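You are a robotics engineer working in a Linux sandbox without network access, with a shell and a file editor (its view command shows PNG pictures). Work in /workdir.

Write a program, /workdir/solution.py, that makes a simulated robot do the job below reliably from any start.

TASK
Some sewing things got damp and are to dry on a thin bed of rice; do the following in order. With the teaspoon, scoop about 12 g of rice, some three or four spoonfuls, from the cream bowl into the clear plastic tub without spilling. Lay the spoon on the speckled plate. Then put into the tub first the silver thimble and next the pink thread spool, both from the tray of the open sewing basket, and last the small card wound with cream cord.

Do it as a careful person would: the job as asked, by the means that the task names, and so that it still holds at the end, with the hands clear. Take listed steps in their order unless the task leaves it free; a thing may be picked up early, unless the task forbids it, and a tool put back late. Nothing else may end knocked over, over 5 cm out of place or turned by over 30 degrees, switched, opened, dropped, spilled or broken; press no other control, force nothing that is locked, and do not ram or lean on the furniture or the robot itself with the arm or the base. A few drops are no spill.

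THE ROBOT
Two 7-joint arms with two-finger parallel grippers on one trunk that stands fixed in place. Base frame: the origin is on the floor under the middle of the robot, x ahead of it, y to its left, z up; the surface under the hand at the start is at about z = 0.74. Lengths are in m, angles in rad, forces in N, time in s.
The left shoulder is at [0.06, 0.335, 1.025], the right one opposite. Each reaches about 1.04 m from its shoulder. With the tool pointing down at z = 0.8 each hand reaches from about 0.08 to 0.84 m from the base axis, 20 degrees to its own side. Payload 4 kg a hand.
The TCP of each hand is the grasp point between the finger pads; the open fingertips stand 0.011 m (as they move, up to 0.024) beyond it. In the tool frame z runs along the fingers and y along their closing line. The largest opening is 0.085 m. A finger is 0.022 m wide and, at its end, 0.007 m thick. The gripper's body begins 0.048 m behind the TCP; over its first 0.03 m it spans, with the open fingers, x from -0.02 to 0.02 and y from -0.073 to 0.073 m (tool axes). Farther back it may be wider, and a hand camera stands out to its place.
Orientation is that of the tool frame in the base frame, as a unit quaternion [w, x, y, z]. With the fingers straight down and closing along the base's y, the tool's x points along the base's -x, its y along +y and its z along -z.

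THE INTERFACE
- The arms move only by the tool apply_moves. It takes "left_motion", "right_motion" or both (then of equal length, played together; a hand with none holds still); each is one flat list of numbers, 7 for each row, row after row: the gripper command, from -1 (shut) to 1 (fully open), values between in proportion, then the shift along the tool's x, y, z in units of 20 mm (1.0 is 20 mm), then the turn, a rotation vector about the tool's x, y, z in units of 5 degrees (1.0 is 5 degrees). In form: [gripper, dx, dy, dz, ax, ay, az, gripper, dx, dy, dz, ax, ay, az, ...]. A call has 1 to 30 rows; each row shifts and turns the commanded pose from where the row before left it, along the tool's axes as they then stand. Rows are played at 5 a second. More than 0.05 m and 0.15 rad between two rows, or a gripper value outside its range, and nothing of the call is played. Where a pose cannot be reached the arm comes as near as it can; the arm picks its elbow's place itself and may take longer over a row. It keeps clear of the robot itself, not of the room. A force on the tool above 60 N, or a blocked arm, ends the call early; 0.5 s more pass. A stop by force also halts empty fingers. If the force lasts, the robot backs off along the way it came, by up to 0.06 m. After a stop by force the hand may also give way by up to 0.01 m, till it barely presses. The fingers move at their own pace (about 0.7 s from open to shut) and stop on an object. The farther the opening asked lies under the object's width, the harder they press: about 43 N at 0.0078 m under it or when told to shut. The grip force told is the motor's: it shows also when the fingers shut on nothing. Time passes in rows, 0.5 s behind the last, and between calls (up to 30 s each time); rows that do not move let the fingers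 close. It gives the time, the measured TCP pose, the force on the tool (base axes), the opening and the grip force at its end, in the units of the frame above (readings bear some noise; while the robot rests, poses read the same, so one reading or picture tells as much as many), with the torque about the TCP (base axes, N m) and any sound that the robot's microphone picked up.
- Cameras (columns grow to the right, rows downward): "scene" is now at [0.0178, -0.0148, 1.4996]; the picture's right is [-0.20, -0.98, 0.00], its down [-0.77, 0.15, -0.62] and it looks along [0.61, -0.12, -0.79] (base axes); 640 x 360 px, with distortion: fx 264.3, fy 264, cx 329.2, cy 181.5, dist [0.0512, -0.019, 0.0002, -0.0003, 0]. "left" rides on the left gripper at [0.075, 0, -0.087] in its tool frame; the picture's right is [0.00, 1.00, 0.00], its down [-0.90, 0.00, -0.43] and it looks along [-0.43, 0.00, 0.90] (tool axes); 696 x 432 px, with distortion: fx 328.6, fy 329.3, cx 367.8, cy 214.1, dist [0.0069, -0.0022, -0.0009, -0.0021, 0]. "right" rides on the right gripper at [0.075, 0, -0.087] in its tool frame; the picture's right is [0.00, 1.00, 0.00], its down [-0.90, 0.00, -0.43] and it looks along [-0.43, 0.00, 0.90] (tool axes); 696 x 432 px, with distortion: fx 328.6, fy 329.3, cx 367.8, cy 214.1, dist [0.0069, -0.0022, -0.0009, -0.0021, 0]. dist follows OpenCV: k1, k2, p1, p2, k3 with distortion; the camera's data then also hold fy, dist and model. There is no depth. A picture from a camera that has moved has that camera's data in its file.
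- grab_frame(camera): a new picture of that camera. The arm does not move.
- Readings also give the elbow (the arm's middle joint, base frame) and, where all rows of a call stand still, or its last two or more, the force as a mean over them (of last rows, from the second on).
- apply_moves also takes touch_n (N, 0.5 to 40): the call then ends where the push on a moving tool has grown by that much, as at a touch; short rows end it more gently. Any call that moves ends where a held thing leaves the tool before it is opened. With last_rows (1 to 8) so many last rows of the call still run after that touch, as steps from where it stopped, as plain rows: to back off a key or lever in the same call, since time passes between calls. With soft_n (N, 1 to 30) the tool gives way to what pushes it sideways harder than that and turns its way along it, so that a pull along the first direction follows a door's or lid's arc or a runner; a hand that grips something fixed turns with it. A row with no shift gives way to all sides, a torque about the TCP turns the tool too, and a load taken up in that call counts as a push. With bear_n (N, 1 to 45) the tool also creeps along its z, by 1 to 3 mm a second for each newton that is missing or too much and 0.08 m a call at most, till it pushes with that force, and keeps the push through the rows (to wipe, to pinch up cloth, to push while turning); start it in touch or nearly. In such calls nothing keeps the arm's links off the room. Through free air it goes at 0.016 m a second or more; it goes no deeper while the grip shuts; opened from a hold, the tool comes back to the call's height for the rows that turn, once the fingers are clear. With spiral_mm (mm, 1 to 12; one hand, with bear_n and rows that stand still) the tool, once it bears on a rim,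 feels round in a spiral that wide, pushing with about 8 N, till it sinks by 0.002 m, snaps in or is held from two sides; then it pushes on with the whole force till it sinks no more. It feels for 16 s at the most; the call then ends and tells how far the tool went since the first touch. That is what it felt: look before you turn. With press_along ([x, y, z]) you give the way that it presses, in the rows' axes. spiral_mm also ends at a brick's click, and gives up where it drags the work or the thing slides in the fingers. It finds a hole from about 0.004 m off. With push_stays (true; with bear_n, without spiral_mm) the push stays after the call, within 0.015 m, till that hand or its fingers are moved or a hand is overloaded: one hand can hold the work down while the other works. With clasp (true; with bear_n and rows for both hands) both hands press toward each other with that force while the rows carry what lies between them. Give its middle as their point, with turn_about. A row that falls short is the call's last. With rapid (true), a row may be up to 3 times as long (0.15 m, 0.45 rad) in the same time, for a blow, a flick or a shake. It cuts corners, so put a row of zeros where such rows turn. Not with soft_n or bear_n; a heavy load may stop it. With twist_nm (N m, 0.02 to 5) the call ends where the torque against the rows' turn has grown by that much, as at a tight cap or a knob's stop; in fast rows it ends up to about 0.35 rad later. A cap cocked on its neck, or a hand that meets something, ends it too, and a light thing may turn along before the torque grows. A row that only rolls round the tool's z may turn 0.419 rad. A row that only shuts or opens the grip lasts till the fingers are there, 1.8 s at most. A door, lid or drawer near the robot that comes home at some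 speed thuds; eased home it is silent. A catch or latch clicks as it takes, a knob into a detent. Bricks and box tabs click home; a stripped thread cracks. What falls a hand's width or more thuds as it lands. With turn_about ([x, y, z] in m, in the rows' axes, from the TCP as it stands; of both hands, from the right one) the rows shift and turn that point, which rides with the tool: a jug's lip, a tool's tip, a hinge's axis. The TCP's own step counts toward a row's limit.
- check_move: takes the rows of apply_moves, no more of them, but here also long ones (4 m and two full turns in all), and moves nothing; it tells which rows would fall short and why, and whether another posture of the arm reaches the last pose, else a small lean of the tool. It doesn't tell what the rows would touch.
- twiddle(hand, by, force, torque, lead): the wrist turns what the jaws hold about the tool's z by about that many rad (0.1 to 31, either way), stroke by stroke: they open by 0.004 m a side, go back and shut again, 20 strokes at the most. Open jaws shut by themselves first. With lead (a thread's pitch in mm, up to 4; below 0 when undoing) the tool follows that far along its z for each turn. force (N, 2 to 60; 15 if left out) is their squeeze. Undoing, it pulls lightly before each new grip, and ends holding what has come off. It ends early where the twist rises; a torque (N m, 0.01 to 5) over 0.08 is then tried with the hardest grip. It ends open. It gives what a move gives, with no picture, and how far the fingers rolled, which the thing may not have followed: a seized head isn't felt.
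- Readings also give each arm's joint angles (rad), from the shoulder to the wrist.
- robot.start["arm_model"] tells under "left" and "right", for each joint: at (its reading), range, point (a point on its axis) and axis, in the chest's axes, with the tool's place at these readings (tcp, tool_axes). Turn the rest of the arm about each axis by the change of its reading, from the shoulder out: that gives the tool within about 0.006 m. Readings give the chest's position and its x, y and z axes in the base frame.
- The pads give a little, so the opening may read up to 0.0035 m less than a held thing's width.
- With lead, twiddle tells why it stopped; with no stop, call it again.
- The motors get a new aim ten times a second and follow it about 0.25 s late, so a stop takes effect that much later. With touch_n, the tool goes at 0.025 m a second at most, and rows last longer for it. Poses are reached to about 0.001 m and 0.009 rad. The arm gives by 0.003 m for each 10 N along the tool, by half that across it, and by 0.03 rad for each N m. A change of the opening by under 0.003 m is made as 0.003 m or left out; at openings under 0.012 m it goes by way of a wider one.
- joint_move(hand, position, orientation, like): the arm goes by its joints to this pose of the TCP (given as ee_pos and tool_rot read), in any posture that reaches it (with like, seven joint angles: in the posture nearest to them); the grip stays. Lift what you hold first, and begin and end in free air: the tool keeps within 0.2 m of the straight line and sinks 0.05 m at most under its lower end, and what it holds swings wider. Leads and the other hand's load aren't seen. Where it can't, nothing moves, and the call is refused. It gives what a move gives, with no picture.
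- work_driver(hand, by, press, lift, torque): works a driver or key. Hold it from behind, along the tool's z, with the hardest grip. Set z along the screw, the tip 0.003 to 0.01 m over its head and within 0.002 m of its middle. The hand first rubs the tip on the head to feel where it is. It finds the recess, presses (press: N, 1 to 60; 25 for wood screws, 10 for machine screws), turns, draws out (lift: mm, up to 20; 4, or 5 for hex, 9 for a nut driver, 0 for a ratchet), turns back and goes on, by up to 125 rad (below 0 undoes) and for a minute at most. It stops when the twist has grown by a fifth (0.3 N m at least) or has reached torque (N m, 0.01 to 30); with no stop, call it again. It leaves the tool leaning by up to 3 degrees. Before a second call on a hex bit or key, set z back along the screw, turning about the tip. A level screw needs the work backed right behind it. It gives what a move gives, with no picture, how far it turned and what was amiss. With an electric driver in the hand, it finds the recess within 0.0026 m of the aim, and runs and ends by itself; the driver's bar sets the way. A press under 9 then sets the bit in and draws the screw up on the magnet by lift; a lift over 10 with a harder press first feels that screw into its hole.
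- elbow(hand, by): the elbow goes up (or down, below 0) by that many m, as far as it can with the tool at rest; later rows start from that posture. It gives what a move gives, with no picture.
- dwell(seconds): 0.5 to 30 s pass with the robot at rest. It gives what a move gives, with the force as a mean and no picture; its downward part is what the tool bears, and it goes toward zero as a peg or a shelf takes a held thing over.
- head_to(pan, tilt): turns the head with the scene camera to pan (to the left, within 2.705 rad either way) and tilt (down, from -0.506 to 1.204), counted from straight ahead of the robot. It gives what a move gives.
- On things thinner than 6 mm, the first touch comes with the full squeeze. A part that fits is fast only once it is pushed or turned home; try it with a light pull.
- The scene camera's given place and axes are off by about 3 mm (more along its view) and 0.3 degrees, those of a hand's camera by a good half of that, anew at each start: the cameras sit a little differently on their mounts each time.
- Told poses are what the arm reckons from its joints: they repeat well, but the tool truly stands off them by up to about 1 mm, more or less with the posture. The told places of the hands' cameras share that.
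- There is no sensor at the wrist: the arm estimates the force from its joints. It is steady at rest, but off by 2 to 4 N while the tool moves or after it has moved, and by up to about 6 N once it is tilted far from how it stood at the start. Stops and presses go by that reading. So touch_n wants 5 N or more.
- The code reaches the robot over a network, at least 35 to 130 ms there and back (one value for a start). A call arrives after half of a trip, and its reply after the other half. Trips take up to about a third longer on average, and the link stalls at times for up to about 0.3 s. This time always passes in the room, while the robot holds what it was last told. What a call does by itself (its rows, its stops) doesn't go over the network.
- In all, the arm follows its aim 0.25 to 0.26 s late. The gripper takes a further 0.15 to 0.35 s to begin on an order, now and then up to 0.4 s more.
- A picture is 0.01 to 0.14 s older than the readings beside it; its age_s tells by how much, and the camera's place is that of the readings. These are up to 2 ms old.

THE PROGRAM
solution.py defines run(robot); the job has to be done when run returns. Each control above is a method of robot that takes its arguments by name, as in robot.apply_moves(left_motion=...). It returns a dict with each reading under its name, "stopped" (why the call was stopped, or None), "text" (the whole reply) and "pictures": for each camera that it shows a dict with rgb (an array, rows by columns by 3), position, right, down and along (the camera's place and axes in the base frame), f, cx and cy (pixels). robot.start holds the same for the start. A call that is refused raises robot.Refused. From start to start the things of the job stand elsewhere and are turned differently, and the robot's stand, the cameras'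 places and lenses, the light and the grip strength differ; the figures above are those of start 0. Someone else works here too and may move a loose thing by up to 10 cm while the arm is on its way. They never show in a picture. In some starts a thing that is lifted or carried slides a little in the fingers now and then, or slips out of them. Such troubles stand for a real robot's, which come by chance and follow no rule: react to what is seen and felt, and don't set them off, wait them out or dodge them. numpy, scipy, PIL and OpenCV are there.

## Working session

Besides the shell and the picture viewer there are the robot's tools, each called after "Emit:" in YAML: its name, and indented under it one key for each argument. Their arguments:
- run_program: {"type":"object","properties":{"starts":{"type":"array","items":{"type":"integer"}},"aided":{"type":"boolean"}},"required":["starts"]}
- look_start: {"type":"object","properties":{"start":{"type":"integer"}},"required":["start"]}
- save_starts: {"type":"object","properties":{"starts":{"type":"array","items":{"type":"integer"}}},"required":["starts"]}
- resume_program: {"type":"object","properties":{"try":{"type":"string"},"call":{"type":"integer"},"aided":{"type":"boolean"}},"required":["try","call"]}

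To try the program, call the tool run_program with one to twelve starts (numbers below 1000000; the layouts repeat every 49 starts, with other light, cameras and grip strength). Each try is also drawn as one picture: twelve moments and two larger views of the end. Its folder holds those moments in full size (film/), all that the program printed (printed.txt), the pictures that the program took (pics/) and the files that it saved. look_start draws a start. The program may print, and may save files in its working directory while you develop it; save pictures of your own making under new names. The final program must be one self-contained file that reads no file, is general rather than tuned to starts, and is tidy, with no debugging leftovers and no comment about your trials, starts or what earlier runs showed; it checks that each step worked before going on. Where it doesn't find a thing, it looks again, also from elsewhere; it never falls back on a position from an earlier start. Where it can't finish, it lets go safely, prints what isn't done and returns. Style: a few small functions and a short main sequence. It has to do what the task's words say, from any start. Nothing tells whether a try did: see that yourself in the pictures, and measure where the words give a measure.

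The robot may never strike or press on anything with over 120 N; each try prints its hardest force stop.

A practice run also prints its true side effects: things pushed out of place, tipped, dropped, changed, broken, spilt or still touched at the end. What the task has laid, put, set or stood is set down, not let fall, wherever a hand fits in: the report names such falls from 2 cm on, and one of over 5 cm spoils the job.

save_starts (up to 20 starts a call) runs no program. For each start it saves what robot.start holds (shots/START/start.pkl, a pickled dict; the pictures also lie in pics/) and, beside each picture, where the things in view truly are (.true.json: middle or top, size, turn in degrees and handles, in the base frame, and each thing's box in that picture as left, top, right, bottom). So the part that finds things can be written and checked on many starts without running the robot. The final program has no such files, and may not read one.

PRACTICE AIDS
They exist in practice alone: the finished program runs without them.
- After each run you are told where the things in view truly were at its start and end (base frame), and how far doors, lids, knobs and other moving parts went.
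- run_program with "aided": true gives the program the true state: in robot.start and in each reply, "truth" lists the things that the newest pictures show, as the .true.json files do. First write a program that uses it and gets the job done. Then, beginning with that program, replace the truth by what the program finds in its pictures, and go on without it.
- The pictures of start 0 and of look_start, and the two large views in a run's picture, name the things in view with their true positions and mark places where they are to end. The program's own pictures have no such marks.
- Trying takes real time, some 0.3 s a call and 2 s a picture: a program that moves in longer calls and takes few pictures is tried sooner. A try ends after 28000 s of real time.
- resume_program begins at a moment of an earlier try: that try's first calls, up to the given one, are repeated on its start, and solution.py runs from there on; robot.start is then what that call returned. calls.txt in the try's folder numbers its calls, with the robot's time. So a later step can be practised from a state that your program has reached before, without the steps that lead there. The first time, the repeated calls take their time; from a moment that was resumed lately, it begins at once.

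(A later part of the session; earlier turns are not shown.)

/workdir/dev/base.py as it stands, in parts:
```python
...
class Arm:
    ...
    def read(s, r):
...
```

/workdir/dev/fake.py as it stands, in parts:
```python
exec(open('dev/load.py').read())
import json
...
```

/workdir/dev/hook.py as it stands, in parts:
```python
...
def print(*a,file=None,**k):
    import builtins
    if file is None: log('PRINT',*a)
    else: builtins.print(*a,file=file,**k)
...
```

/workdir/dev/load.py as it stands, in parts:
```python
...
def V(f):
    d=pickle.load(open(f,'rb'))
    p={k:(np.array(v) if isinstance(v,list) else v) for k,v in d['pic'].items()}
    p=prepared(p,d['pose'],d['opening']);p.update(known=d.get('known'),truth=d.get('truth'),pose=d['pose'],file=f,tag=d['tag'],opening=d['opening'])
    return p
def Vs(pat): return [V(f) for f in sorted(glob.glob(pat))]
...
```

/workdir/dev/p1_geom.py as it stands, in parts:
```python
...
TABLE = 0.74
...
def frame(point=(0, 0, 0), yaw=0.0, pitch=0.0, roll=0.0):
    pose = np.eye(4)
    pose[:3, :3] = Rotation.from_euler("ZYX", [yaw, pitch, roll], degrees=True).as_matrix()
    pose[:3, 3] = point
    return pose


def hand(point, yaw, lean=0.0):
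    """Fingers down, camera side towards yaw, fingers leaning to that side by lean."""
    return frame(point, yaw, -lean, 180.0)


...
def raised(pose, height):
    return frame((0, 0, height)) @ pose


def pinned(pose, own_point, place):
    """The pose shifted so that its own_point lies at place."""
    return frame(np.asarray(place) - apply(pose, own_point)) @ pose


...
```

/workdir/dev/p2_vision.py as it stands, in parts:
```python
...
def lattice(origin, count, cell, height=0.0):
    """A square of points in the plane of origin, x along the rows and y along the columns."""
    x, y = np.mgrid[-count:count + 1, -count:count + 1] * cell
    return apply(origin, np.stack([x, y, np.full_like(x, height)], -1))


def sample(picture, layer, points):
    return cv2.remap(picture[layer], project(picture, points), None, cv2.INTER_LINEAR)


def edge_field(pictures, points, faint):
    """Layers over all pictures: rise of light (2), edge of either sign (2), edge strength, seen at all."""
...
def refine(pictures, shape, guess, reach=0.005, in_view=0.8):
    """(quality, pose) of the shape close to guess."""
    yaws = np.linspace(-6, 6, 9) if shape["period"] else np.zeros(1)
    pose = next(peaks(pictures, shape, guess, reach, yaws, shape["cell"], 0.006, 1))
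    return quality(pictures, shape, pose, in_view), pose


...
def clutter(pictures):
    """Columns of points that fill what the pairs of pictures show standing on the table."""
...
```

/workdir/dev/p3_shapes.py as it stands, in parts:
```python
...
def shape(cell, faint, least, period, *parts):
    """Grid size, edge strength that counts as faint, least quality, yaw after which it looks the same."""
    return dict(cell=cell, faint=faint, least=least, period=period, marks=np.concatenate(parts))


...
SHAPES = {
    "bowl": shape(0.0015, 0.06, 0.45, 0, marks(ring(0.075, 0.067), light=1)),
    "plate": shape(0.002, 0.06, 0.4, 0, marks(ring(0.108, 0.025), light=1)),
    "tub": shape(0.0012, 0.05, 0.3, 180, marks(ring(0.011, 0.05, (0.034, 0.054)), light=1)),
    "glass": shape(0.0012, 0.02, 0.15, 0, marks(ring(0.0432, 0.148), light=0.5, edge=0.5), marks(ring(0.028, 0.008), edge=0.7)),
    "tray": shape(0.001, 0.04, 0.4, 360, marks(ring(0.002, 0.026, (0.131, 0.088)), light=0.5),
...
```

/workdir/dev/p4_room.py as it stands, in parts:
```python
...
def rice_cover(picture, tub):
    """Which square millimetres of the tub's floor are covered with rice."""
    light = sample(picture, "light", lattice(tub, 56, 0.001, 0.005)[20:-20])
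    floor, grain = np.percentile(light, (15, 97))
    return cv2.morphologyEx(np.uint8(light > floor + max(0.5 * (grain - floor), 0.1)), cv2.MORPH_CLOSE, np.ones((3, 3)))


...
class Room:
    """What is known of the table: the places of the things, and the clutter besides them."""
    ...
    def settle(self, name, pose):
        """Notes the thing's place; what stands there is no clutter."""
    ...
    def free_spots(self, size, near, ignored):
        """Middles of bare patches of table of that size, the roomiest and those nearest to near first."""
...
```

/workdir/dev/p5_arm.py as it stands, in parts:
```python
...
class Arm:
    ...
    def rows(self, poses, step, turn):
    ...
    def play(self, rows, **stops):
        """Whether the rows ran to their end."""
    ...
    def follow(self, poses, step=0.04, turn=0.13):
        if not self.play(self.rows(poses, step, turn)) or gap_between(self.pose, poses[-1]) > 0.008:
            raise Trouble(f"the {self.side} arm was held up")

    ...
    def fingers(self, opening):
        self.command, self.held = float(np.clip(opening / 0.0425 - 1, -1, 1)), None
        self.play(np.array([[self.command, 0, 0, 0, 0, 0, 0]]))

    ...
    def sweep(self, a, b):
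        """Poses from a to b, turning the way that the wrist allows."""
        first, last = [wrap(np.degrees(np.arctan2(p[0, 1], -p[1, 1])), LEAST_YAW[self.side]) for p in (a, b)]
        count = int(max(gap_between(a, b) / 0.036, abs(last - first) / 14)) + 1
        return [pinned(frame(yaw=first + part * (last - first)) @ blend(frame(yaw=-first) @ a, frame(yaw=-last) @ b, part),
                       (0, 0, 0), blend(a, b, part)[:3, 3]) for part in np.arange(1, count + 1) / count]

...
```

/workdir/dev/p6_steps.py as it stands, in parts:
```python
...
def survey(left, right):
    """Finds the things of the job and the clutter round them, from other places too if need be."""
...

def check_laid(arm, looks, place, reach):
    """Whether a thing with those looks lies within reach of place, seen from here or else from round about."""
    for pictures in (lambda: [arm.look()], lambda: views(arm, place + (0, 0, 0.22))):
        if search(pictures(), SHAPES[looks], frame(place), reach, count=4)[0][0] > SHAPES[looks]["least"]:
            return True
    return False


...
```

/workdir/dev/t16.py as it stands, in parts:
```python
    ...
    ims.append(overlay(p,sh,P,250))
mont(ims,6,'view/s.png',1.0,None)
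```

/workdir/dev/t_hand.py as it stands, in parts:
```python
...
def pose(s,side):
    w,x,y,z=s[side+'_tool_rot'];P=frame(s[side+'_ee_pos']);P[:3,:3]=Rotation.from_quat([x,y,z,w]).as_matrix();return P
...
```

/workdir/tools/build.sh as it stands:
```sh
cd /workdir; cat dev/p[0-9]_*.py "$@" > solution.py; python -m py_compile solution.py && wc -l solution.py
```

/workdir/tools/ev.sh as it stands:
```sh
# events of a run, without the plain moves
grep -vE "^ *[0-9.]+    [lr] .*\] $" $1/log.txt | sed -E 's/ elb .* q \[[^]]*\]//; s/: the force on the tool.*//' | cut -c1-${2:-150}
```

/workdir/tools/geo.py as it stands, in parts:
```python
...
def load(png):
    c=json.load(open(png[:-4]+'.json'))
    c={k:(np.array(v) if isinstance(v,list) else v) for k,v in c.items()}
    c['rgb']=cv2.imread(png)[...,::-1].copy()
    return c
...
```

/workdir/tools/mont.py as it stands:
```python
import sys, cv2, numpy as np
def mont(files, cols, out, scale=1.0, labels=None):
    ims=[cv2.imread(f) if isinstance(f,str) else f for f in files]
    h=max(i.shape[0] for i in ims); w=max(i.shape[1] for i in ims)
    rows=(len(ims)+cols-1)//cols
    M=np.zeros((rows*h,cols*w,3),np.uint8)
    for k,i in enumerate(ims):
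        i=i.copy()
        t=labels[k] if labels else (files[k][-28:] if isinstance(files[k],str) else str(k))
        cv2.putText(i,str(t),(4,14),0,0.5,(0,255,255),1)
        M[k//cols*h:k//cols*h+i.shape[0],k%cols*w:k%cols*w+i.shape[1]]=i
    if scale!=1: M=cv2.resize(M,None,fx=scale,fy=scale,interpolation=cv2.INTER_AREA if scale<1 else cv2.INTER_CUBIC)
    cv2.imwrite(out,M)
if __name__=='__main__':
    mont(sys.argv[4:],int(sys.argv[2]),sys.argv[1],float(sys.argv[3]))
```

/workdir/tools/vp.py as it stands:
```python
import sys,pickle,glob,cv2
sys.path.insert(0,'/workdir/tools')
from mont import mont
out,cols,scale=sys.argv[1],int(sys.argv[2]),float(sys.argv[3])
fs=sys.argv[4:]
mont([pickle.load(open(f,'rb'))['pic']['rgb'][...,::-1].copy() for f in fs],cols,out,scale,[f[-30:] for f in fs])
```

Emit:
run_program:
  starts: [18,20,28,32,19,21]
  aided: true

```text
start 18: the program ran to its end; ended at 165 s after 132 calls; force stops 0; side effects: drawer teaspoon tipped; drawer teaspoon was dropped, not set down; picture: runs/013_start18/film.png
truly, at the start (base frame, m): teaspoon middle [0.331, -0.106, 0.747], turned 179.0 degrees; cereal bowl middle [0.54, -0.2, 0.774], turned 90.0 degrees; notions tub middle [0.72, -0.18, 0.765], turned 90.0 degrees; plate middle [0.35, -0.483, 0.753], turned 167.0 degrees; thimble middle [0.675, 0.375, 0.82], turned 90.0 degrees; thread spool middle [0.735, 0.35, 0.825], turned 90.0 degrees; card of piping cord middle [0.418, -0.006, 0.755], turned 88.0 degrees; starch can cap middle [0.448, 0.342, 0.864], turned 100.0 degrees; steam iron middle [0.61, 0.168, 0.863], turned -81.0 degrees; thread spool middle [0.6, 0.275, 0.825], turned 90.0 degrees; drinking glass middle [0.355, -0.178, 0.814], turned 90.0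 degrees; starch can middle [0.448, 0.342, 0.803], turned 100.0 degrees; thread spool middle [0.555, 0.362, 0.825], turned 90.0 degrees; steam iron cord middle [0.378, 0.272, 0.749]; notions tray middle [0.64, 0.319, 0.821], turned 90.0 degrees; sewing basket lid middle [0.64, 0.46, 0.914], turned to 108.0 degrees (shut 0.0, open 108.0)
truly, at the end (base frame, m): teaspoon middle [0.583, -0.189, 0.795], turned -128.0 degrees; cereal bowl middle [0.54, -0.2, 0.774], turned 90.0 degrees; notions tub middle [0.72, -0.18, 0.765], turned 90.0 degrees; plate middle [0.35, -0.483, 0.753], turned 167.0 degrees; thimble middle [0.675, 0.375, 0.82], turned 90.0 degrees; thread spool middle [0.735, 0.35, 0.825], turned 90.0 degrees; card of piping cord middle [0.418, -0.006, 0.755], turned 88.0 degrees; sewing basket lid middle [0.64, 0.46, 0.914], turned to 108.0 degrees (shut 0.0, open 108.0); starch can cap middle [0.448, 0.342, 0.864], turned 100.0 degrees; thread spool middle [0.555, 0.362, 0.825], turned 90.0 degrees; thread spool middle [0.6, 0.275, 0.825], turned 90.0 degrees; notions tray middle [0.64, 0.319, 0.821], turned 90.0 degrees; elastic roll middle [0.715, 0.272, 0.824], turned 90.0 degrees; steam iron middle [0.61, 0.168, 0.863], turned -81.0 degrees; sewing basket middle [0.64, 0.319, 0.784], turned 90.0 degrees; basket handle middle [0.64, 0.409, 0.772], turned to 116.0 degrees (shut -116.0, open 116.0)
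truly, parts that move: sewing basket lid turns from 0 (shut) to 108 (open) degrees: 108 at the start, 108 to 108 on the way, 108 at the end; steam iron heat dial turns from 0 (shut) to 270 (open) degrees: 0 at the start, 0 to 0 on the way, 0 at the end; basket handle turns from -116 (shut) to 116 (open) degrees: 116 at the start, 116 to 116 on the way, 116 at the end

start 20: the program ran to its end; ended at 246 s after 205 calls; force stops 0; side effects: drawer teaspoon is still touched; picture: runs/013_start20/film.png
truly, at the start (base frame, m): teaspoon middle [0.356, -0.082, 0.747], turned 97.0 degrees; cereal bowl middle [0.64, -0.15, 0.774], turned 90.0 degrees; notions tub middle [0.82, -0.13, 0.765], turned 90.0 degrees; plate middle [0.413, -0.5, 0.753], turned -86.0 degrees; thread spool middle [0.835, 0.4, 0.825], turned 90.0 degrees; card of piping cord middle [0.529, 0.102, 0.755], turned -156.0 degrees; starch can cap middle [0.548, 0.392, 0.864], turned 100.0 degrees; drinking glass middle [0.455, -0.128, 0.814], turned 90.0 degrees; steam iron middle [0.71, 0.219, 0.863], turned -81.0 degrees; starch can middle [0.548, 0.392, 0.803], turned 100.0 degrees; steam iron cord middle [0.478, 0.322, 0.749]; thread spool middle [0.7, 0.325, 0.825], turned 90.0 degrees; thread spool middle [0.655, 0.412, 0.825], turned 90.0 degrees; notions tray middle [0.74, 0.369, 0.821], turned 90.0 degrees; steam iron plug middle [0.38, 0.557, 0.875], turned 0.0 degrees; sewing basket middle [0.74, 0.369, 0.784], turned 90.0 degrees
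truly, at the end (base frame, m): teaspoon middle [0.639, -0.241, 0.822], turned -120.0 degrees; cereal bowl middle [0.596, -0.32, 0.774], turned 92.0 degrees; notions tub middle [0.82, -0.13, 0.765], turned 90.0 degrees; plate middle [0.413, -0.5, 0.753], turned -86.0 degrees; thimble middle [0.775, 0.425, 0.82], turned 90.0 degrees; thread spool middle [0.835, 0.4, 0.825], turned 90.0 degrees; card of piping cord middle [0.529, 0.102, 0.755], turned -156.0 degrees; drinking glass middle [0.455, -0.128, 0.814], turned 90.0 degrees; starch can cap middle [0.548, 0.392, 0.864], turned 100.0 degrees; sewing basket lid middle [0.74, 0.511, 0.914], turned to 108.0 degrees (shut 0.0, open 108.0); thread spool middle [0.655, 0.412, 0.825], turned 90.0 degrees; thread spool middle [0.7, 0.325, 0.825], turned 90.0 degrees; steam iron middle [0.71, 0.219, 0.863], turned -81.0 degrees; starch can middle [0.548, 0.392, 0.803], turned 100.0 degrees; notions tray middle [0.74, 0.369, 0.821], turned 90.0 degrees; elastic roll middle [0.815, 0.322, 0.824], turned 90.0 degrees
truly, parts that move: sewing basket lid turns from 0 (shut) to 108 (open) degrees: 108 at the start, 108 to 108 on the way, 108 at the end; steam iron heat dial turns from 0 (shut) to 270 (open) degrees: 0 at the start, 0 to 0 on the way, 0 at the end

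start 28: the program ran to its end; ended at 380 s after 258 calls; force stops 0; side effects: none; picture: runs/013_start28/film.png
truly, at the start (base frame, m): teaspoon middle [0.49, -0.081, 0.747], turned -2.0 degrees; cereal bowl middle [0.59, -0.2, 0.774], turned 90.0 degrees; notions tub middle [0.77, -0.18, 0.765], turned 90.0 degrees; plate middle [0.409, -0.489, 0.753], turned 62.0 degrees; thimble middle [0.725, 0.375, 0.82], turned 90.0 degrees; thread spool middle [0.785, 0.35, 0.825], turned 90.0 degrees; card of piping cord middle [0.482, 0.003, 0.755], turned -165.0 degrees; steam iron middle [0.66, 0.169, 0.863], turned -81.0 degrees; starch can cap middle [0.498, 0.342, 0.864], turned 100.0 degrees; drinking glass middle [0.405, -0.178, 0.814], turned 90.0 degrees; thread spool middle [0.65, 0.275, 0.825], turned 90.0 degrees; starch can middle [0.498, 0.342, 0.803], turned 100.0 degrees; thread spool middle [0.605, 0.362, 0.825], turned 90.0 degrees; steam iron cord middle [0.428, 0.272, 0.749]; notions tray middle [0.69, 0.319, 0.821], turned 90.0 degrees; elastic roll middle [0.765, 0.272, 0.824], turned 90.0 degrees
truly, at the end (base frame, m): teaspoon middle [0.408, -0.49, 0.754], turned -90.0 degrees; cereal bowl middle [0.59, -0.2, 0.774], turned 90.0 degrees; notions tub middle [0.77, -0.174, 0.765], turned 90.0 degrees; plate middle [0.409, -0.489, 0.753], turned 62.0 degrees; thimble middle [0.751, -0.141, 0.757], turned -176.0 degrees; thread spool middle [0.793, -0.144, 0.761], turned 148.0 degrees; card of piping cord middle [0.768, -0.192, 0.762], turned -180.0 degrees; sewing basket lid middle [0.69, 0.461, 0.914], turned to 108.0 degrees (shut 0.0, open 108.0); starch can cap middle [0.498, 0.342, 0.864], turned 100.0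 degrees; thread spool middle [0.605, 0.362, 0.825], turned 90.0 degrees; thread spool middle [0.65, 0.275, 0.825], turned 90.0 degrees; notions tray middle [0.69, 0.319, 0.821], turned 90.0 degrees; drinking glass middle [0.405, -0.178, 0.814], turned 90.0 degrees; starch can middle [0.498, 0.342, 0.803], turned 100.0 degrees; steam iron middle [0.66, 0.169, 0.863], turned -81.0 degrees; elastic roll middle [0.765, 0.272, 0.824], turned 90.0 degrees
truly, parts that move: sewing basket lid turns from 0 (shut) to 108 (open) degrees: 108 at the start, 108 to 108 on the way, 108 at the end; steam iron heat dial turns from 0 (shut) to 270 (open) degrees: 0 at the start, 0 to 0 on the way, 0 at the end; basket handle turns from -116 (shut) to 116 (open) degrees: 116 at the start, 116 to 116 on the way, 116 at the end

start 32: the program ran to its end; ended at 126 s after 93 calls; force stops 0; side effects: drawer teaspoon is still touched; picture: runs/013_start32/film.png
truly, at the start (base frame, m): teaspoon middle [0.478, -0.164, 0.747], turned 93.0 degrees; cereal bowl middle [0.59, -0.15, 0.774], turned 90.0 degrees; notions tub middle [0.77, -0.13, 0.765], turned 90.0 degrees; plate middle [0.389, -0.428, 0.753], turned -38.0 degrees; thread spool middle [0.785, 0.4, 0.825], turned 90.0 degrees; card of piping cord middle [0.513, 0.114, 0.755], turned -136.0 degrees; drinking glass middle [0.405, -0.128, 0.814], turned 90.0 degrees; starch can cap middle [0.498, 0.392, 0.864], turned 100.0 degrees; steam iron middle [0.66, 0.219, 0.863], turned -81.0 degrees; steam iron cord middle [0.428, 0.322, 0.749]; starch can middle [0.498, 0.392, 0.803], turned 100.0 degrees; thread spool middle [0.65, 0.325, 0.825], turned 90.0 degrees; thread spool middle [0.605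, 0.412, 0.825], turned 90.0 degrees; notions tray middle [0.69, 0.369, 0.821], turned 90.0 degrees; steam iron plug middle [0.33, 0.557, 0.875], turned 0.0 degrees; sewing basket middle [0.69, 0.369, 0.784], turned 90.0 degrees
truly, at the end (base frame, m): teaspoon middle [0.812, -0.076, 0.863], turned -69.0 degrees; cereal bowl middle [0.59, -0.15, 0.774], turned 90.0 degrees; notions tub middle [0.77, -0.13, 0.765], turned 90.0 degrees; plate middle [0.389, -0.428, 0.753], turned -38.0 degrees; thimble middle [0.725, 0.425, 0.82], turned 90.0 degrees; thread spool middle [0.785, 0.4, 0.825], turned 90.0 degrees; card of piping cord middle [0.513, 0.114, 0.755], turned -136.0 degrees; to-do note middle [0.874, 0.1, 0.749], its own corners [[0.941, 0.077, 0.748], [0.926, 0.149, 0.748], [0.807, 0.123, 0.748], [0.822, 0.052, 0.748]], 100% lying open; note pad middle [0.874, 0.1, 0.744], turned 102.0 degrees; starch can cap middle [0.498, 0.392, 0.864], turned 100.0 degrees; sewing basket lid middle [0.69, 0.511, 0.914], turned to 108.0 degrees (shut 0.0, open 108.0); sewing pin middle [0.753, 0.152, 0.763], turned 98.0 degrees; thread spool middle [0.65, 0.325, 0.825], turned 90.0 degrees; thread spool middle [0.605, 0.412, 0.825], turned 90.0 degrees; pin dish middle [0.745, 0.152, 0.755], turned 98.0 degrees; sewing pin middle [0.739, 0.152, 0.763], turned -86.0 degrees
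truly, parts that move: sewing basket lid turns from 0 (shut) to 108 (open) degrees: 108 at the start, 108 to 108 on the way, 108 at the end; steam iron heat dial turns from 0 (shut) to 270 (open) degrees: 0 at the start, 0 to 0 on the way, 0 at the end

start 19: the program ran to its end; ended at 379 s after 264 calls; force stops 0; side effects: none; picture: runs/013_start19/film.png
truly, at the start (base frame, m): teaspoon middle [0.346, -0.066, 0.747], turned 171.0 degrees; cereal bowl middle [0.59, -0.2, 0.774], turned 90.0 degrees; notions tub middle [0.77, -0.18, 0.765], turned 90.0 degrees; plate middle [0.362, -0.525, 0.753], turned -24.0 degrees; thimble middle [0.725, 0.375, 0.82], turned 90.0 degrees; card of piping cord middle [0.519, 0.045, 0.755], turned 34.0 degrees; drinking glass middle [0.405, -0.178, 0.814], turned 90.0 degrees; starch can cap middle [0.498, 0.342, 0.864], turned 100.0 degrees; steam iron middle [0.66, 0.169, 0.863], turned -81.0 degrees; thread spool middle [0.65, 0.275, 0.825], turned 90.0 degrees; starch can middle [0.498, 0.342, 0.803], turned 100.0 degrees; steam iron cord middle [0.428, 0.272, 0.749]; thread spool middle [0.605, 0.362, 0.825], turned 90.0 degrees; notions tray middle [0.69, 0.319, 0.821], turned 90.0 degrees; elastic roll middle [0.765, 0.272, 0.824], turned 90.0 degrees; sewing basket middle [0.69, 0.319, 0.784], turned 90.0 degrees
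truly, at the end (base frame, m): teaspoon middle [0.367, -0.522, 0.756], turned -105.0 degrees; cereal bowl middle [0.59, -0.2, 0.774], turned 90.0 degrees; notions tub middle [0.769, -0.171, 0.765], turned 90.0 degrees; plate middle [0.362, -0.525, 0.753], turned -24.0 degrees; thimble middle [0.753, -0.132, 0.757], turned -176.0 degrees; thread spool middle [0.791, -0.141, 0.761], turned 90.0 degrees; card of piping cord middle [0.768, -0.187, 0.763], turned -2.0 degrees; sewing basket lid middle [0.69, 0.461, 0.914], turned to 108.0 degrees (shut 0.0, open 108.0); starch can cap middle [0.498, 0.342, 0.864], turned 100.0 degrees; thread spool middle [0.605, 0.362, 0.825], turned 90.0 degrees; thread spool middle [0.65, 0.275, 0.825], turned 90.0 degrees; notions tray middle [0.69, 0.319, 0.821], turned 90.0 degrees; drinking glass middle [0.405, -0.178, 0.814], turned 90.0 degrees; starch can middle [0.498, 0.342, 0.803], turned 100.0 degrees; steam iron middle [0.66, 0.169, 0.863], turned -81.0 degrees; elastic roll middle [0.765, 0.272, 0.824], turned 90.0 degrees
truly, parts that move: sewing basket lid turns from 0 (shut) to 108 (open) degrees: 108 at the start, 108 to 108 on the way, 108 at the end; steam iron heat dial turns from 0 (shut) to 270 (open) degrees: 0 at the start, 0 to 0 on the way, 0 at the end; basket handle turns from -116 (shut) to 116 (open) degrees: 116 at the start, 116 to 116 on the way, 116 at the end

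start 21: the program ran to its end; ended at 343 s after 231 calls; force stops 0; side effects: none; picture: runs/013_start21/film.png
truly, at the start (base frame, m): teaspoon middle [0.317, -0.026, 0.747], turned -118.0 degrees; cereal bowl middle [0.59, -0.2, 0.774], turned 90.0 degrees; notions tub middle [0.77, -0.18, 0.765], turned 90.0 degrees; plate middle [0.36, -0.542, 0.753], turned 170.0 degrees; thimble middle [0.725, 0.375, 0.82], turned 90.0 degrees; thread spool middle [0.785, 0.35, 0.825], turned 90.0 degrees; card of piping cord middle [0.514, -0.053, 0.755], turned -175.0 degrees; starch can cap middle [0.498, 0.342, 0.864], turned 100.0 degrees; steam iron middle [0.66, 0.169, 0.863], turned -81.0 degrees; thread spool middle [0.65, 0.275, 0.825], turned 90.0 degrees; starch can middle [0.498, 0.342, 0.803], turned 100.0 degrees; drinking glass middle [0.405, -0.178, 0.814], turned 90.0 degrees; thread spool middle [0.605, 0.362, 0.825], turned 90.0 degrees; steam iron cord middle [0.428, 0.272, 0.749]; notions tray middle [0.69, 0.319, 0.821], turned 90.0 degrees; elastic roll middle [0.765, 0.272, 0.824], turned 90.0 degrees
truly, at the end (base frame, m): teaspoon middle [0.365, -0.524, 0.758], turned -105.0 degrees; cereal bowl middle [0.59, -0.2, 0.774], turned 90.0 degrees; notions tub middle [0.767, -0.179, 0.765], turned 90.0 degrees; plate middle [0.36, -0.542, 0.753], turned 170.0 degrees; thimble middle [0.749, -0.143, 0.758], turned 179.0 degrees; thread spool middle [0.79, -0.149, 0.762], turned 80.0 degrees; card of piping cord middle [0.762, -0.196, 0.763], turned -180.0 degrees; sewing basket lid middle [0.69, 0.461, 0.914], turned to 108.0 degrees (shut 0.0, open 108.0); starch can cap middle [0.498, 0.342, 0.864], turned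 100.0 degrees; thread spool middle [0.605, 0.362, 0.825], turned 90.0 degrees; thread spool middle [0.65, 0.275, 0.825], turned 90.0 degrees; notions tray middle [0.69, 0.319, 0.821], turned 90.0 degrees; drinking glass middle [0.405, -0.178, 0.814], turned 90.0 degrees; starch can middle [0.498, 0.342, 0.803], turned 100.0 degrees; steam iron middle [0.66, 0.169, 0.863], turned -81.0 degrees; elastic roll middle [0.765, 0.272, 0.824], turned 90.0 degrees
truly, parts that move: sewing basket lid turns from 0 (shut) to 108 (open) degrees: 108 at the start, 108 to 108 on the way, 108 at the end; steam iron heat dial turns from 0 (shut) to 270 (open) degrees: 0 at the start, 0 to 0 on the way, 0 at the end; basket handle turns from -116 (shut) to 116 (open) degrees: 116 at the start, 116 to 116 on the way, 116 at the end
```

```bash
cd /workdir; for k in 18 20 32; do echo == $k; sh tools/ev.sh runs/013_start$k 120 | grep -v "FIND .* True.*cpu" | tail -n +2 | uniq -c -f1 | cut -c5- | head -42; done
```

```text
== 18
  1   58.5 >> pick spoon
  1   80.7 TROUBLE pick the right hand has no room
  1   80.7 >> pick spoon
  1   86.0 CONFIRM spoon True 0.41 (-2 2) 1
  1   92.4 TROUBLE pick the spoon was missed
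  1   92.4 PRINT Trouble: the spoon was missed.
  1   92.4 >> pick spoon
  1   93.2 >> look_for spoon
  1   96.2 MOVED teaspoon (331 -106 747) -> (332 -100 747) yaw -173.0 tilt 5
  1   99.7 TROUBLE pick the right hand has no room
  1   99.7 >> pick spoon
  1  105.9 CONFIRM spoon True 0.51 (-2 2) 0
  1  112.2 TROUBLE pick the spoon was missed
  1  112.2 PRINT Trouble: the spoon was missed.
  1  112.2 >> pick spoon
  1  113.0 >> look_for spoon
  1  115.1 MOVED teaspoon (332 -100 747) -> (333 -113 747) yaw -172.0 tilt 0
  1  118.6 TROUBLE pick the right hand has no room
  1  118.6 >> pick spoon
  1  126.3 CONFIRM spoon True 0.39 (-2 2) 1
  1  132.1 >> put_on_table
  1  132.1 PRINT Trouble: the right hand has no room.
  1  132.1 >> scoop
  1  142.3    r (487 -108 868) yaw -60 gap 0.0 ['stopped in row 11 (right hand): the held thing left the tool; the commanded
  1  142.3 PRINT Trouble: the spoon slipped out.
  1  142.3 >> pick spoon
  1  143.5 >> look_for spoon
  1  145.0 MOVED teaspoon (333 -113 747) -> (584 -190 795) yaw -129.0 tilt 55
  2  148.7 FIND spoon False  (-63 24) 128 cpu 3
  1  157.3 TROUBLE pick the spoon is not to be seen
  1  157.3 PRINT Trouble: the spoon is not to be seen.
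  1  164.9 PRINT Not done: rice into the tub, spoon onto the plate, thimble into the tub, spool into the tub, card into the 
  1  164.9 END
== 20
  1   53.3 >> pick spoon
  1   76.8 TROUBLE pick the right hand has no room
  1   76.8 >> pick spoon
  1   87.3 CONFIRM spoon True 0.69 (-1 -1) 0
  1   93.2 >> put_on_table
  1   93.2 PRINT Trouble: the right hand has no room.
  1   93.2 >> scoop
  1   93.2 CHECKFAIL (628 -116 841) 105
  1  102.3 INHAND 19 spoon off (1 1 0) tilt 0 vs 0
  1  102.3 CONFIRM bowl False 0.00 (-3 1)
  1  102.3 >> look_for bowl
  1  106.4 INHAND 20 spoon off (2 2 1) tilt 1 vs 0
  1  108.8 INHAND 21 spoon off (2 1 1) tilt 1 vs 0
  1  111.2 INHAND 22 spoon off (2 1 0) tilt 1 vs 0
  1  111.2 CHECKFAIL (628 -116 841) 105
  1  113.7 INHAND 23 spoon off (1 1 -0) tilt 1 vs 0
  1  113.7 CONFIRM bowl False 0.00 (-3 1)
  1  128.6 >> pour
  1  128.6 PRINT Trouble: the right hand has no room.
  1  128.6 >> scoop
  1  128.6 CHECKFAIL (628 -116 841) 105
  1  130.1 MOVED cereal bowl (640 -150 774) -> (642 -210 774) yaw 92.0 tilt 0
  1  130.1 INHAND 24 spoon off (2 1 0) tilt 1 vs 0
  1  130.1 CONFIRM bowl False 0.00 (-5 61)
  1  130.1 >> look_for bowl
  1  134.1 INHAND 25 spoon off (1 1 0) tilt 1 vs 0
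  1  136.6 INHAND 26 spoon off (2 1 -0) tilt 1 vs 1
  1  139.0 INHAND 27 spoon off (2 1 1) tilt 1 vs 0
  1  139.0 FIND bowl False  (-5 61) cpu 0
  1  143.4 INHAND 28 spoon off (1 1 1) tilt 1 vs 1
  1  145.8 INHAND 29 spoon off (2 1 0) tilt 1 vs 1
  1  148.3 INHAND 30 spoon off (1 1 1) tilt 1 vs 0
  1  148.3 CHECKFAIL (630 -176 841) 105
  1  148.3 CHECKFAIL (639 -175 841) 90
  1  150.7 INHAND 31 spoon off (1 1 1) tilt 1 vs 0
  1  150.7 CONFIRM bowl False 0.00 (-3 1)
  1  150.7 >> look_for bowl
  1  154.7 INHAND 32 spoon off (1 1 0) tilt 1 vs 0
  1  157.1 INHAND 33 spoon off (2 1 1) tilt 1 vs 1
  1  159.6 INHAND 34 spoon off (2 1 1) tilt 1 vs 0
  1  159.6 CHECKFAIL (631 -174 841) 105
  1  159.6 CHECKFAIL (640 -173 841) 90
== 32
  1   49.4 >> pick spoon
  1   71.7 TROUBLE pick the right hand has no room
  1   71.7 >> pick spoon
  1   76.0 CONFIRM spoon True 0.64 (0 -1) 0
  1   81.5 >> put_on_table
  1   81.5 PRINT Trouble: the right hand has no room.
  1   81.5 >> scoop
  1   88.6 INHAND 19 spoon off (-54 -0 -0) tilt 3 vs 0
  1   88.6 CONFIRM bowl True 0.97 (-1 1)
  1  103.3 >> pour
  1  108.0 INHAND 20 spoon off (-54 -0 -0) tilt 5 vs 0
  1  108.0 CONFIRM tub True 0.79 (-2 1) 0
  1  118.2 INHAND 21 spoon off (-54 0 -1) tilt 30 vs 27
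  1  118.2 CONFIRM tub True 0.93 (-0 -0) 0
  1  118.2 << rice mm2 1022 g 3.9
  1  118.2 << spoon_slide 0.0145
  1  118.2 >> put_on_table
  1  118.2 PRINT Trouble: the right hand has no room.
  1  121.2 INHAND 22 spoon off (-55 -0 -0) tilt 31 vs 27
  1  121.2 CONFIRM tub True 0.97 (-0 1) 0
  1  121.2 << rice mm2 1022 g 3.9
  1  121.2 << spoon_slide 0.0218
  1  121.2 >> put_on_table
  1  121.2 PRINT Trouble: the right hand has no room.
  1  123.5 INHAND 23 spoon off (-55 -0 -0) tilt 31 vs 27
  1  123.5 CONFIRM tub True 0.97 (-0 1) 0
  1  123.5 << rice mm2 1050 g 4.0
  1  123.5 << spoon_slide 0.0258
  1  123.5 >> put_on_table
  1  123.5 PRINT Trouble: the right hand has no room.
  1  125.8 INHAND 24 spoon off (-55 -0 0) tilt 31 vs 27
  1  125.8 CONFIRM tub True 0.97 (-0 1) 0
  1  125.8 << rice mm2 1040 g 4.0
  1  125.8 << spoon_slide 0.0308
  1  125.8 >> put_on_table
  1  125.8 PRINT Trouble: the right hand has no room.
  1  125.8 >> put_on_table
  1  125.8 PRINT Trouble: the right hand has no room.
  1  125.8 >> put_on_table
  1  125.8 PRINT Trouble: the right hand has no room.
  1  125.8 >> put_on_table
  1  125.8 PRINT Trouble: the right hand has no room.
```

```bash
cd /workdir && cat > dev/t18.py <<'E'
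exec(open('dev/load.py').read())
ims=[]
for run in sys.argv[1:]:
    ps=Vs(f'runs/{run}/v*survey.pkl')
    d=pickle.load(open(sorted(glob.glob(f'runs/{run}/v18*'))[0],'rb'))
    room=Room();room.overview=ps[::2];room.clutter=clutter(ps)
    for n,p in d['places'].items():
        if n not in('thimble','spool'): room.settle(n,p)
    points = lattice(frame((0.52, -0.03, TABLE)), 250, 0.002)
    field = edge_field(room.overview, points, 0.1)
    bare = (cv2.blur(field[4], (3, 3)) < 0.15) & (field[5] > 0.5)
    w=[sample(p,'free',points)[...,None] for p in room.overview]
    im=(sum(sample(p,'rgb',points)*k for p,k in zip(room.overview,w))/np.maximum(sum(w),1))[...,::-1].astype(np.uint8).copy()
    im[bare]=im[bare]//2+np.uint8((0,70,0))
    for q in room.clutter: cv2.circle(im,(int((q[1]+.03)/.002+250),int((q[0]-.52)/.002+250)),1,(0,0,255),-1)
    sp=room.free_spots(.08,d['pose'][:3,3],'spoon');print(run,len(sp),sp[:3])
    for q in sp: cv2.circle(im,(int((q[1]+.03)/.002+250),int((q[0]-.52)/.002+250)),3,(255,255,0),-1)
    cv2.rectangle(im,(110,110),(390,390),(255,0,0))
    ims.append(im[::-1,::-1].copy())
mont(ims,3,'view/s.png',1.0,sys.argv[1:])
E
python dev/t18.py 013_start18 013_start20 013_start32; grep -A12 "86.0 CONFIRM" runs/013_start18/log.txt | cut -c1-60
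```

```text
013_start18 0 []
013_start20 0 []
013_start32 0 []
  86.0 CONFIRM spoon True 0.41 (-2 2) 1
  87.2    r (395 -104 786) yaw -180 gap 0.0221 elb (436 -326
  88.8    r (395 -104 767) yaw 180 gap 0.0221 elb (441 -325 
  90.2    r (396 -104 769) yaw 180 gap 0.0 elb (441 -325 120
  91.4    r (395 -103 768) yaw 180 gap 0.0221 elb (441 -325 
  92.4    r (395 -105 816) yaw 180 gap 0.0221 elb (426 -332 
  92.4 TROUBLE pick the spoon was missed
  92.4 PRINT Trouble: the spoon was missed.
  92.4 >> pick spoon
  93.2    r (395 -105 815) yaw 180 gap 0.0221 elb (426 -331 
  93.2 >> look_for spoon
  96.2    r (428 -115 869) yaw -150 gap 0.0221 elb (404 -303
  96.2 MOVED teaspoon (331 -106 747) -> (332 -100 747) yaw -
```

View /workdir/view/s.png

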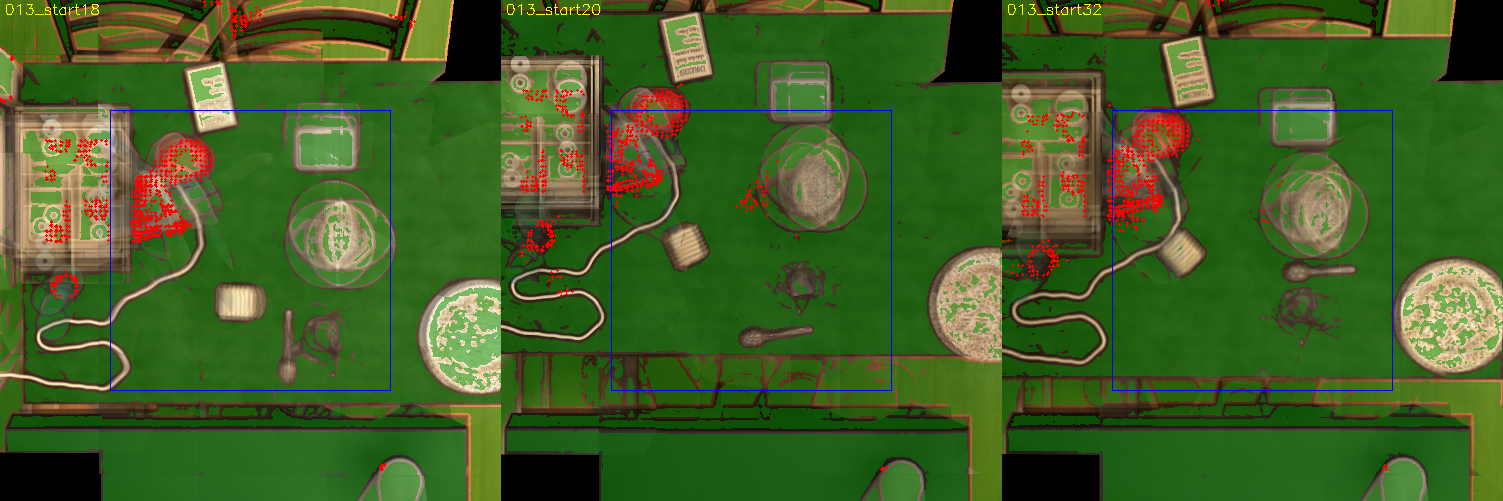

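```bash
cd /workdir && grep -A12 "126.3 CONFIRM" runs/013_start18/log.txt | cut -c1-50; python tools/vp.py view/s.png 3 0.7 $(ls runs/013_start18/v*look_for*.pkl | tail -6); for k in 28 19 21; do echo == $k; sh tools/ev.sh runs/013_start$k 100 | grep -E "<<|False|PRINT|CHECKF|look_for|MOVED|heard" | cut -c8- | tr '\n' ';' | sed 's/<< //g; s/spoon_slide/sl/g; s/check_laid/cl/g'; echo; done
```

```text
 126.3 CONFIRM spoon True 0.39 (-2 2) 1
 127.5    r (396 -101 787) yaw -171 gap 0.0221 elb
 129.3    r (396 -100 766) yaw -171 gap 0.0221 elb
 130.7    r (396 -100 766) yaw -171 gap 0.0093 elb
 132.1    r (396 -100 818) yaw -171 gap 0.0093 elb
 132.1 >> put_on_table
 132.1 PRINT Trouble: the right hand has no room.
 132.1 >> scoop
 139.6    r (464 -107 916) yaw 2 gap 0.0093 elb (1
 142.3    r (487 -108 868) yaw -60 gap 0.0 elb (22
 142.3 PRINT Trouble: the spoon slipped out.
 142.3 >> pick spoon
 143.5    r (487 -108 867) yaw -60 gap 0.0221 elb 
== 28
MOVED teaspoon (490 -81 747) -> (404 128 747) yaw -30.0 tilt 0;rice mm2 1812 g 6.9;sl 0.0022;rice mm2 2503 g 9.5;sl 0.0022;rice mm2 3994 g 15.2;MOVED teaspoon (407 -483 865) -> (408 -490 754) yaw -90.0 tilt 3;cl 1;>> look_for thimble;MOVED thimble (725 375 820) -> (441 152 750) yaw 90.0 tilt 0;MOVED notions tub (770 -180 765) -> (769 -177 765) yaw 89.0 tilt 0;MOVED thimble (748 -146 849) -> (750 -145 758) yaw -177.0 tilt 8;cl 1;>> look_for spool;MOVED thread spool (785 350 825) -> (743 360 825) yaw 93.0 tilt 0;CONFIRM spool False 0.09 (43 -10);>> look_for spool;MOVED thread spool (743 360 825) -> (439 153 755) yaw 93.0 tilt 0;MOVED notions tub (769 -177 765) -> (770 -173 765) yaw 90.0 tilt 0;MOVED thimble (751 -144 757) -> (751 -140 757) yaw -177.0 tilt 4;MOVED thread spool (788 -150 854) -> (791 -143 761) yaw 150.0 tilt 9;cl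 1;MOVED card of piping cord (770 -190 855) -> (768 -192 762) yaw -180.0 tilt 5;cl 1;
== 19
PRINT Trouble: the spoon was missed.;>> look_for spoon;MOVED teaspoon (346 -66 747) -> (442 -46 747) yaw -153.0 tilt 0;rice mm2 1864 g 7.1;sl 0.0085;rice mm2 2728 g 10.4;sl 0.0032;rice mm2 4216 g 16.0;MOVED teaspoon (363 -520 866) -> (367 -522 756) yaw -105.0 tilt 4;cl 1;>> look_for thimble;CONFIRM thimble False 0.12 (-3 -2);>> look_for thimble;MOVED thimble (725 375 820) -> (400 148 750) yaw 90.0 tilt 0;MOVED notions tub (770 -180 765) -> (769 -175 765) yaw 89.0 tilt 0;MOVED thimble (755 -140 850) -> (753 -136 757) yaw -176.0 tilt 1;cl 1;>> look_for spool;MOVED thread spool (785 350 825) -> (403 150 755) yaw 90.0 tilt 0;MOVED notions tub (769 -175 765) -> (769 -170 765) yaw 90.0 tilt 0;MOVED thimble (753 -136 757) -> (753 -131 757) yaw -175.0 tilt 1;MOVED thread spool (793 -145 853) -> (791 -140 761) yaw 90.0 tilt 9;cl 1;MOVED card of piping cord (771 -187 854) -> (768 -187 763) yaw -2.0 tilt 5;cl 1;
== 21
rice mm2 1907 g 7.2;sl 0.0024;rice mm2 2871 g 10.9;sl 0.0112;rice mm2 4916 g 18.7;MOVED teaspoon (368 -521 858) -> (365 -524 758) yaw -105.0 tilt 7;cl 1;>> look_for thimble;MOVED thimble (725 375 820) -> (440 89 750) yaw 91.0 tilt 0;MOVED thimble (751 -146 850) -> (754 -143 758) yaw -178.0 tilt 7;cl 1;>> look_for spool;MOVED thread spool (785 350 825) -> (442 90 755) yaw 80.0 tilt 0;MOVED thread spool (793 -149 854) -> (793 -147 762) yaw 79.0 tilt 12;cl 1;MOVED notions tub (770 -177 765) -> (767 -179 765) yaw 90.0 tilt 0;MOVED thimble (753 -141 758) -> (749 -143 758) yaw 179.0 tilt 7;MOVED thread spool (793 -147 762) -> (790 -149 762) yaw 80.0 tilt 12;MOVED card of piping cord (769 -195 855) -> (762 -196 763) yaw -180.0 tilt 7;cl 1;
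```

View /workdir/view/s.png

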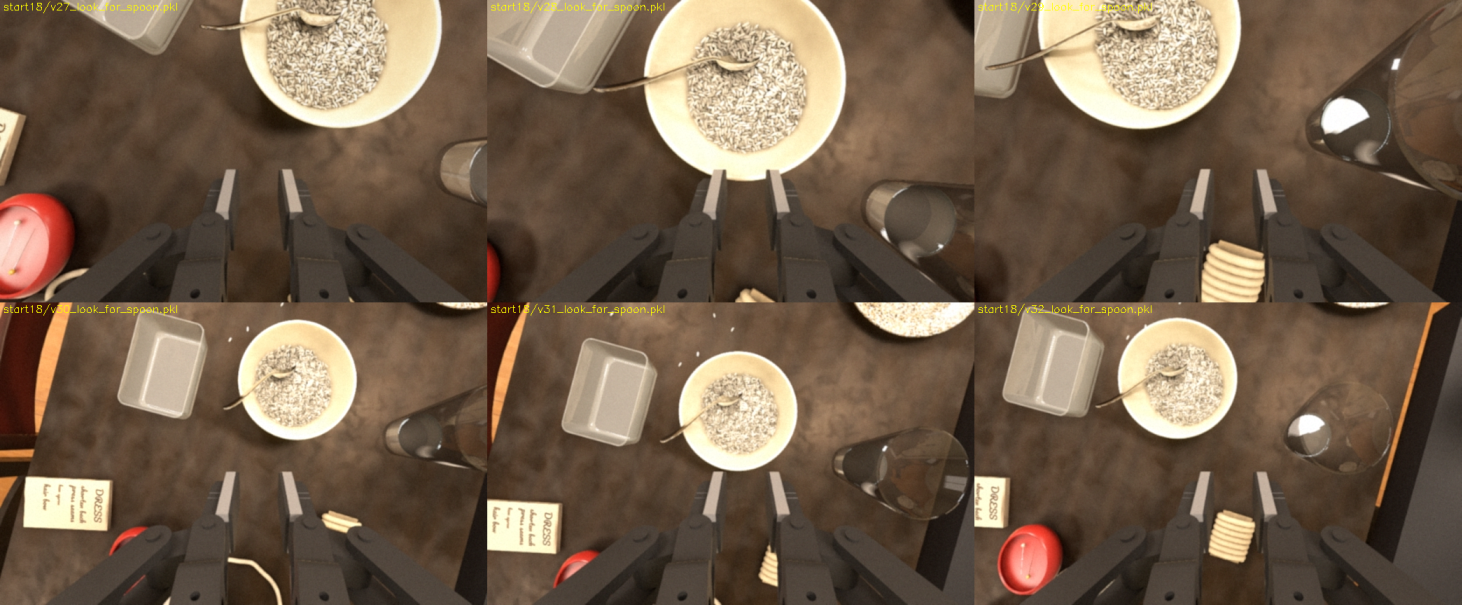

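```bash
cd /workdir && cat > dev/t14.py <<'E'
exec(open('dev/load.py').read())
ims=[];lab=[]
for f in sum([sorted(glob.glob(a)) for a in sys.argv[2:]],[]):
    p=V(f);d=pickle.load(open(f,'rb'));T=d['places']['tub']
    q,T2=refine([p],SHAPES['tub'],T,.008,.4)
    im=sample(p,'rgb',lattice(T2,130,.0005,.005))[...,::-1].astype(np.uint8)[40:-40].copy()
    c=rice_cover(p,T2);m=cv2.resize(c.astype(np.uint8),None,fx=2,fy=2,interpolation=0)
    cs,_=cv2.findContours(m,cv2.RETR_LIST,cv2.CHAIN_APPROX_NONE)
    if sys.argv[1]=='1': cv2.drawContours(im,cs,-1,(255,0,0),1,offset=((261-m.shape[1])//2,(181-m.shape[0])//2))
    ims.append(im);lab.append('%s %d'%(f.split('/')[1][9:],c.sum()))
mont(ims,6,'view/s.png',1.0,lab)
E
python dev/t14.py 1 'runs/013_*/v*look_into*'
```

```text
(no output)
```

View /workdir/view/s.png

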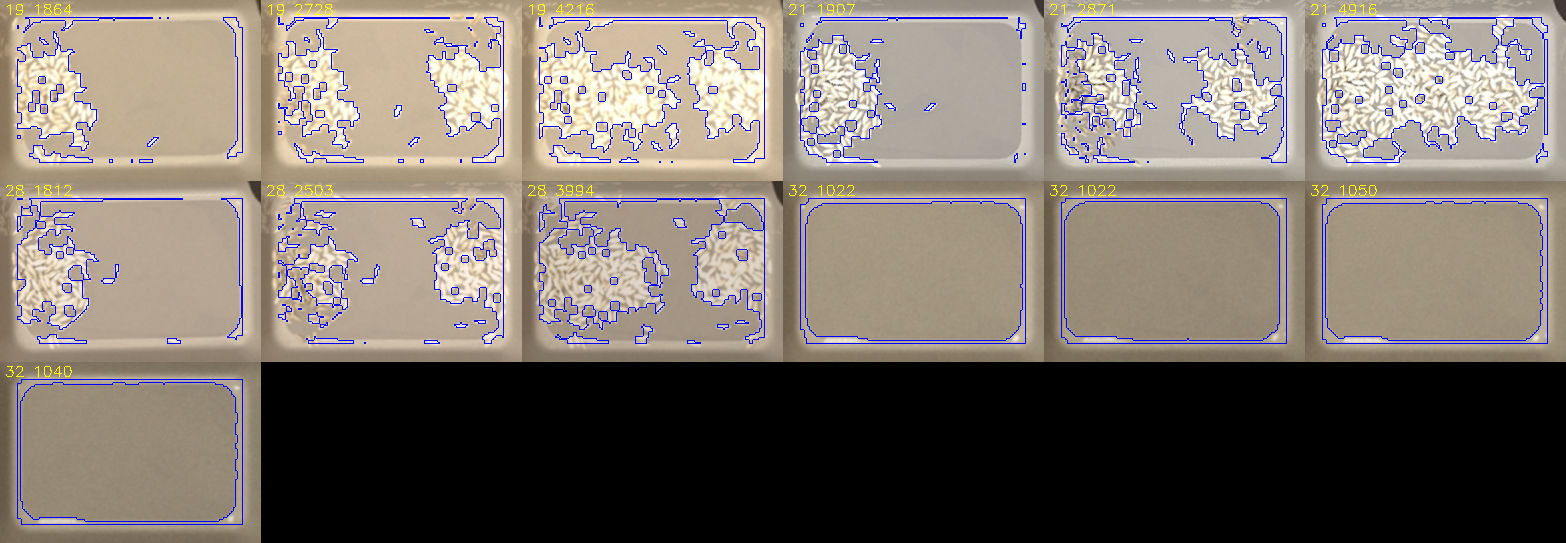

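```bash
cd /workdir && cat > dev/e6.py <<'E'


def run(robot):
    room=Room();arm=Arm(robot,'right',room)
    arm.fingers(.03)
    arm.follow([raised(arm.pose,1.0-arm.pose[2,3])])
    arm.follow(arm.sweep(arm.pose,hand((.72,-.17,1.0),90)))
    T=[t for t in robot.grab_frame(camera='right')['truth'] if t['name']=='notions tub'][0]['centre']
    x,y=T[0]-.041,T[1]
    arm.follow([hand((x,y,.84),90)]);arm.follow([hand((x,y,.79),90)],step=.01)
    arm.fingers(0)
    arm.follow([hand((x,y,.9),90)],step=.02)
    arm.follow([hand((.78,-.42,1.03),90)],step=.03)
    P=arm.pose
    R=lambda a:pinned(frame(pitch=-a)@P,(0,0,0),P[:3,3]+(0,0,.06*a/130))
    arm.play(arm.rows([R(40),R(80),R(110),R(135)],.04,.1))
    P=arm.pose
    arm.play(arm.rows([raised(P,.035),P]*4,.04,.1))
    cv2.imwrite('end.png',robot.grab_frame(camera='right')['pictures']['right']['rgb'][...,::-1])
E
sh tools/build.sh dev/e6.py
for r in 013_start19 013_start21 013_start28 012_start17 012_start1; do t=$(grep ">> put_in_tub thimble" runs/$r/log.txt | head -1 | awk '{print $1}'); echo $r $(awk -v t=$t '$2<=t+0.05 && $4=="apply_moves"' runs/$r/calls.txt | tail -1); done
```

```text
856 solution.py
013_start19 140 226.3 s apply_moves
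013_start21 120 203.9 s apply_moves
013_start28 135 226.1 s apply_moves
012_start17 115 189.9 s apply_moves
012_start1 229 309.6 s apply_moves
```

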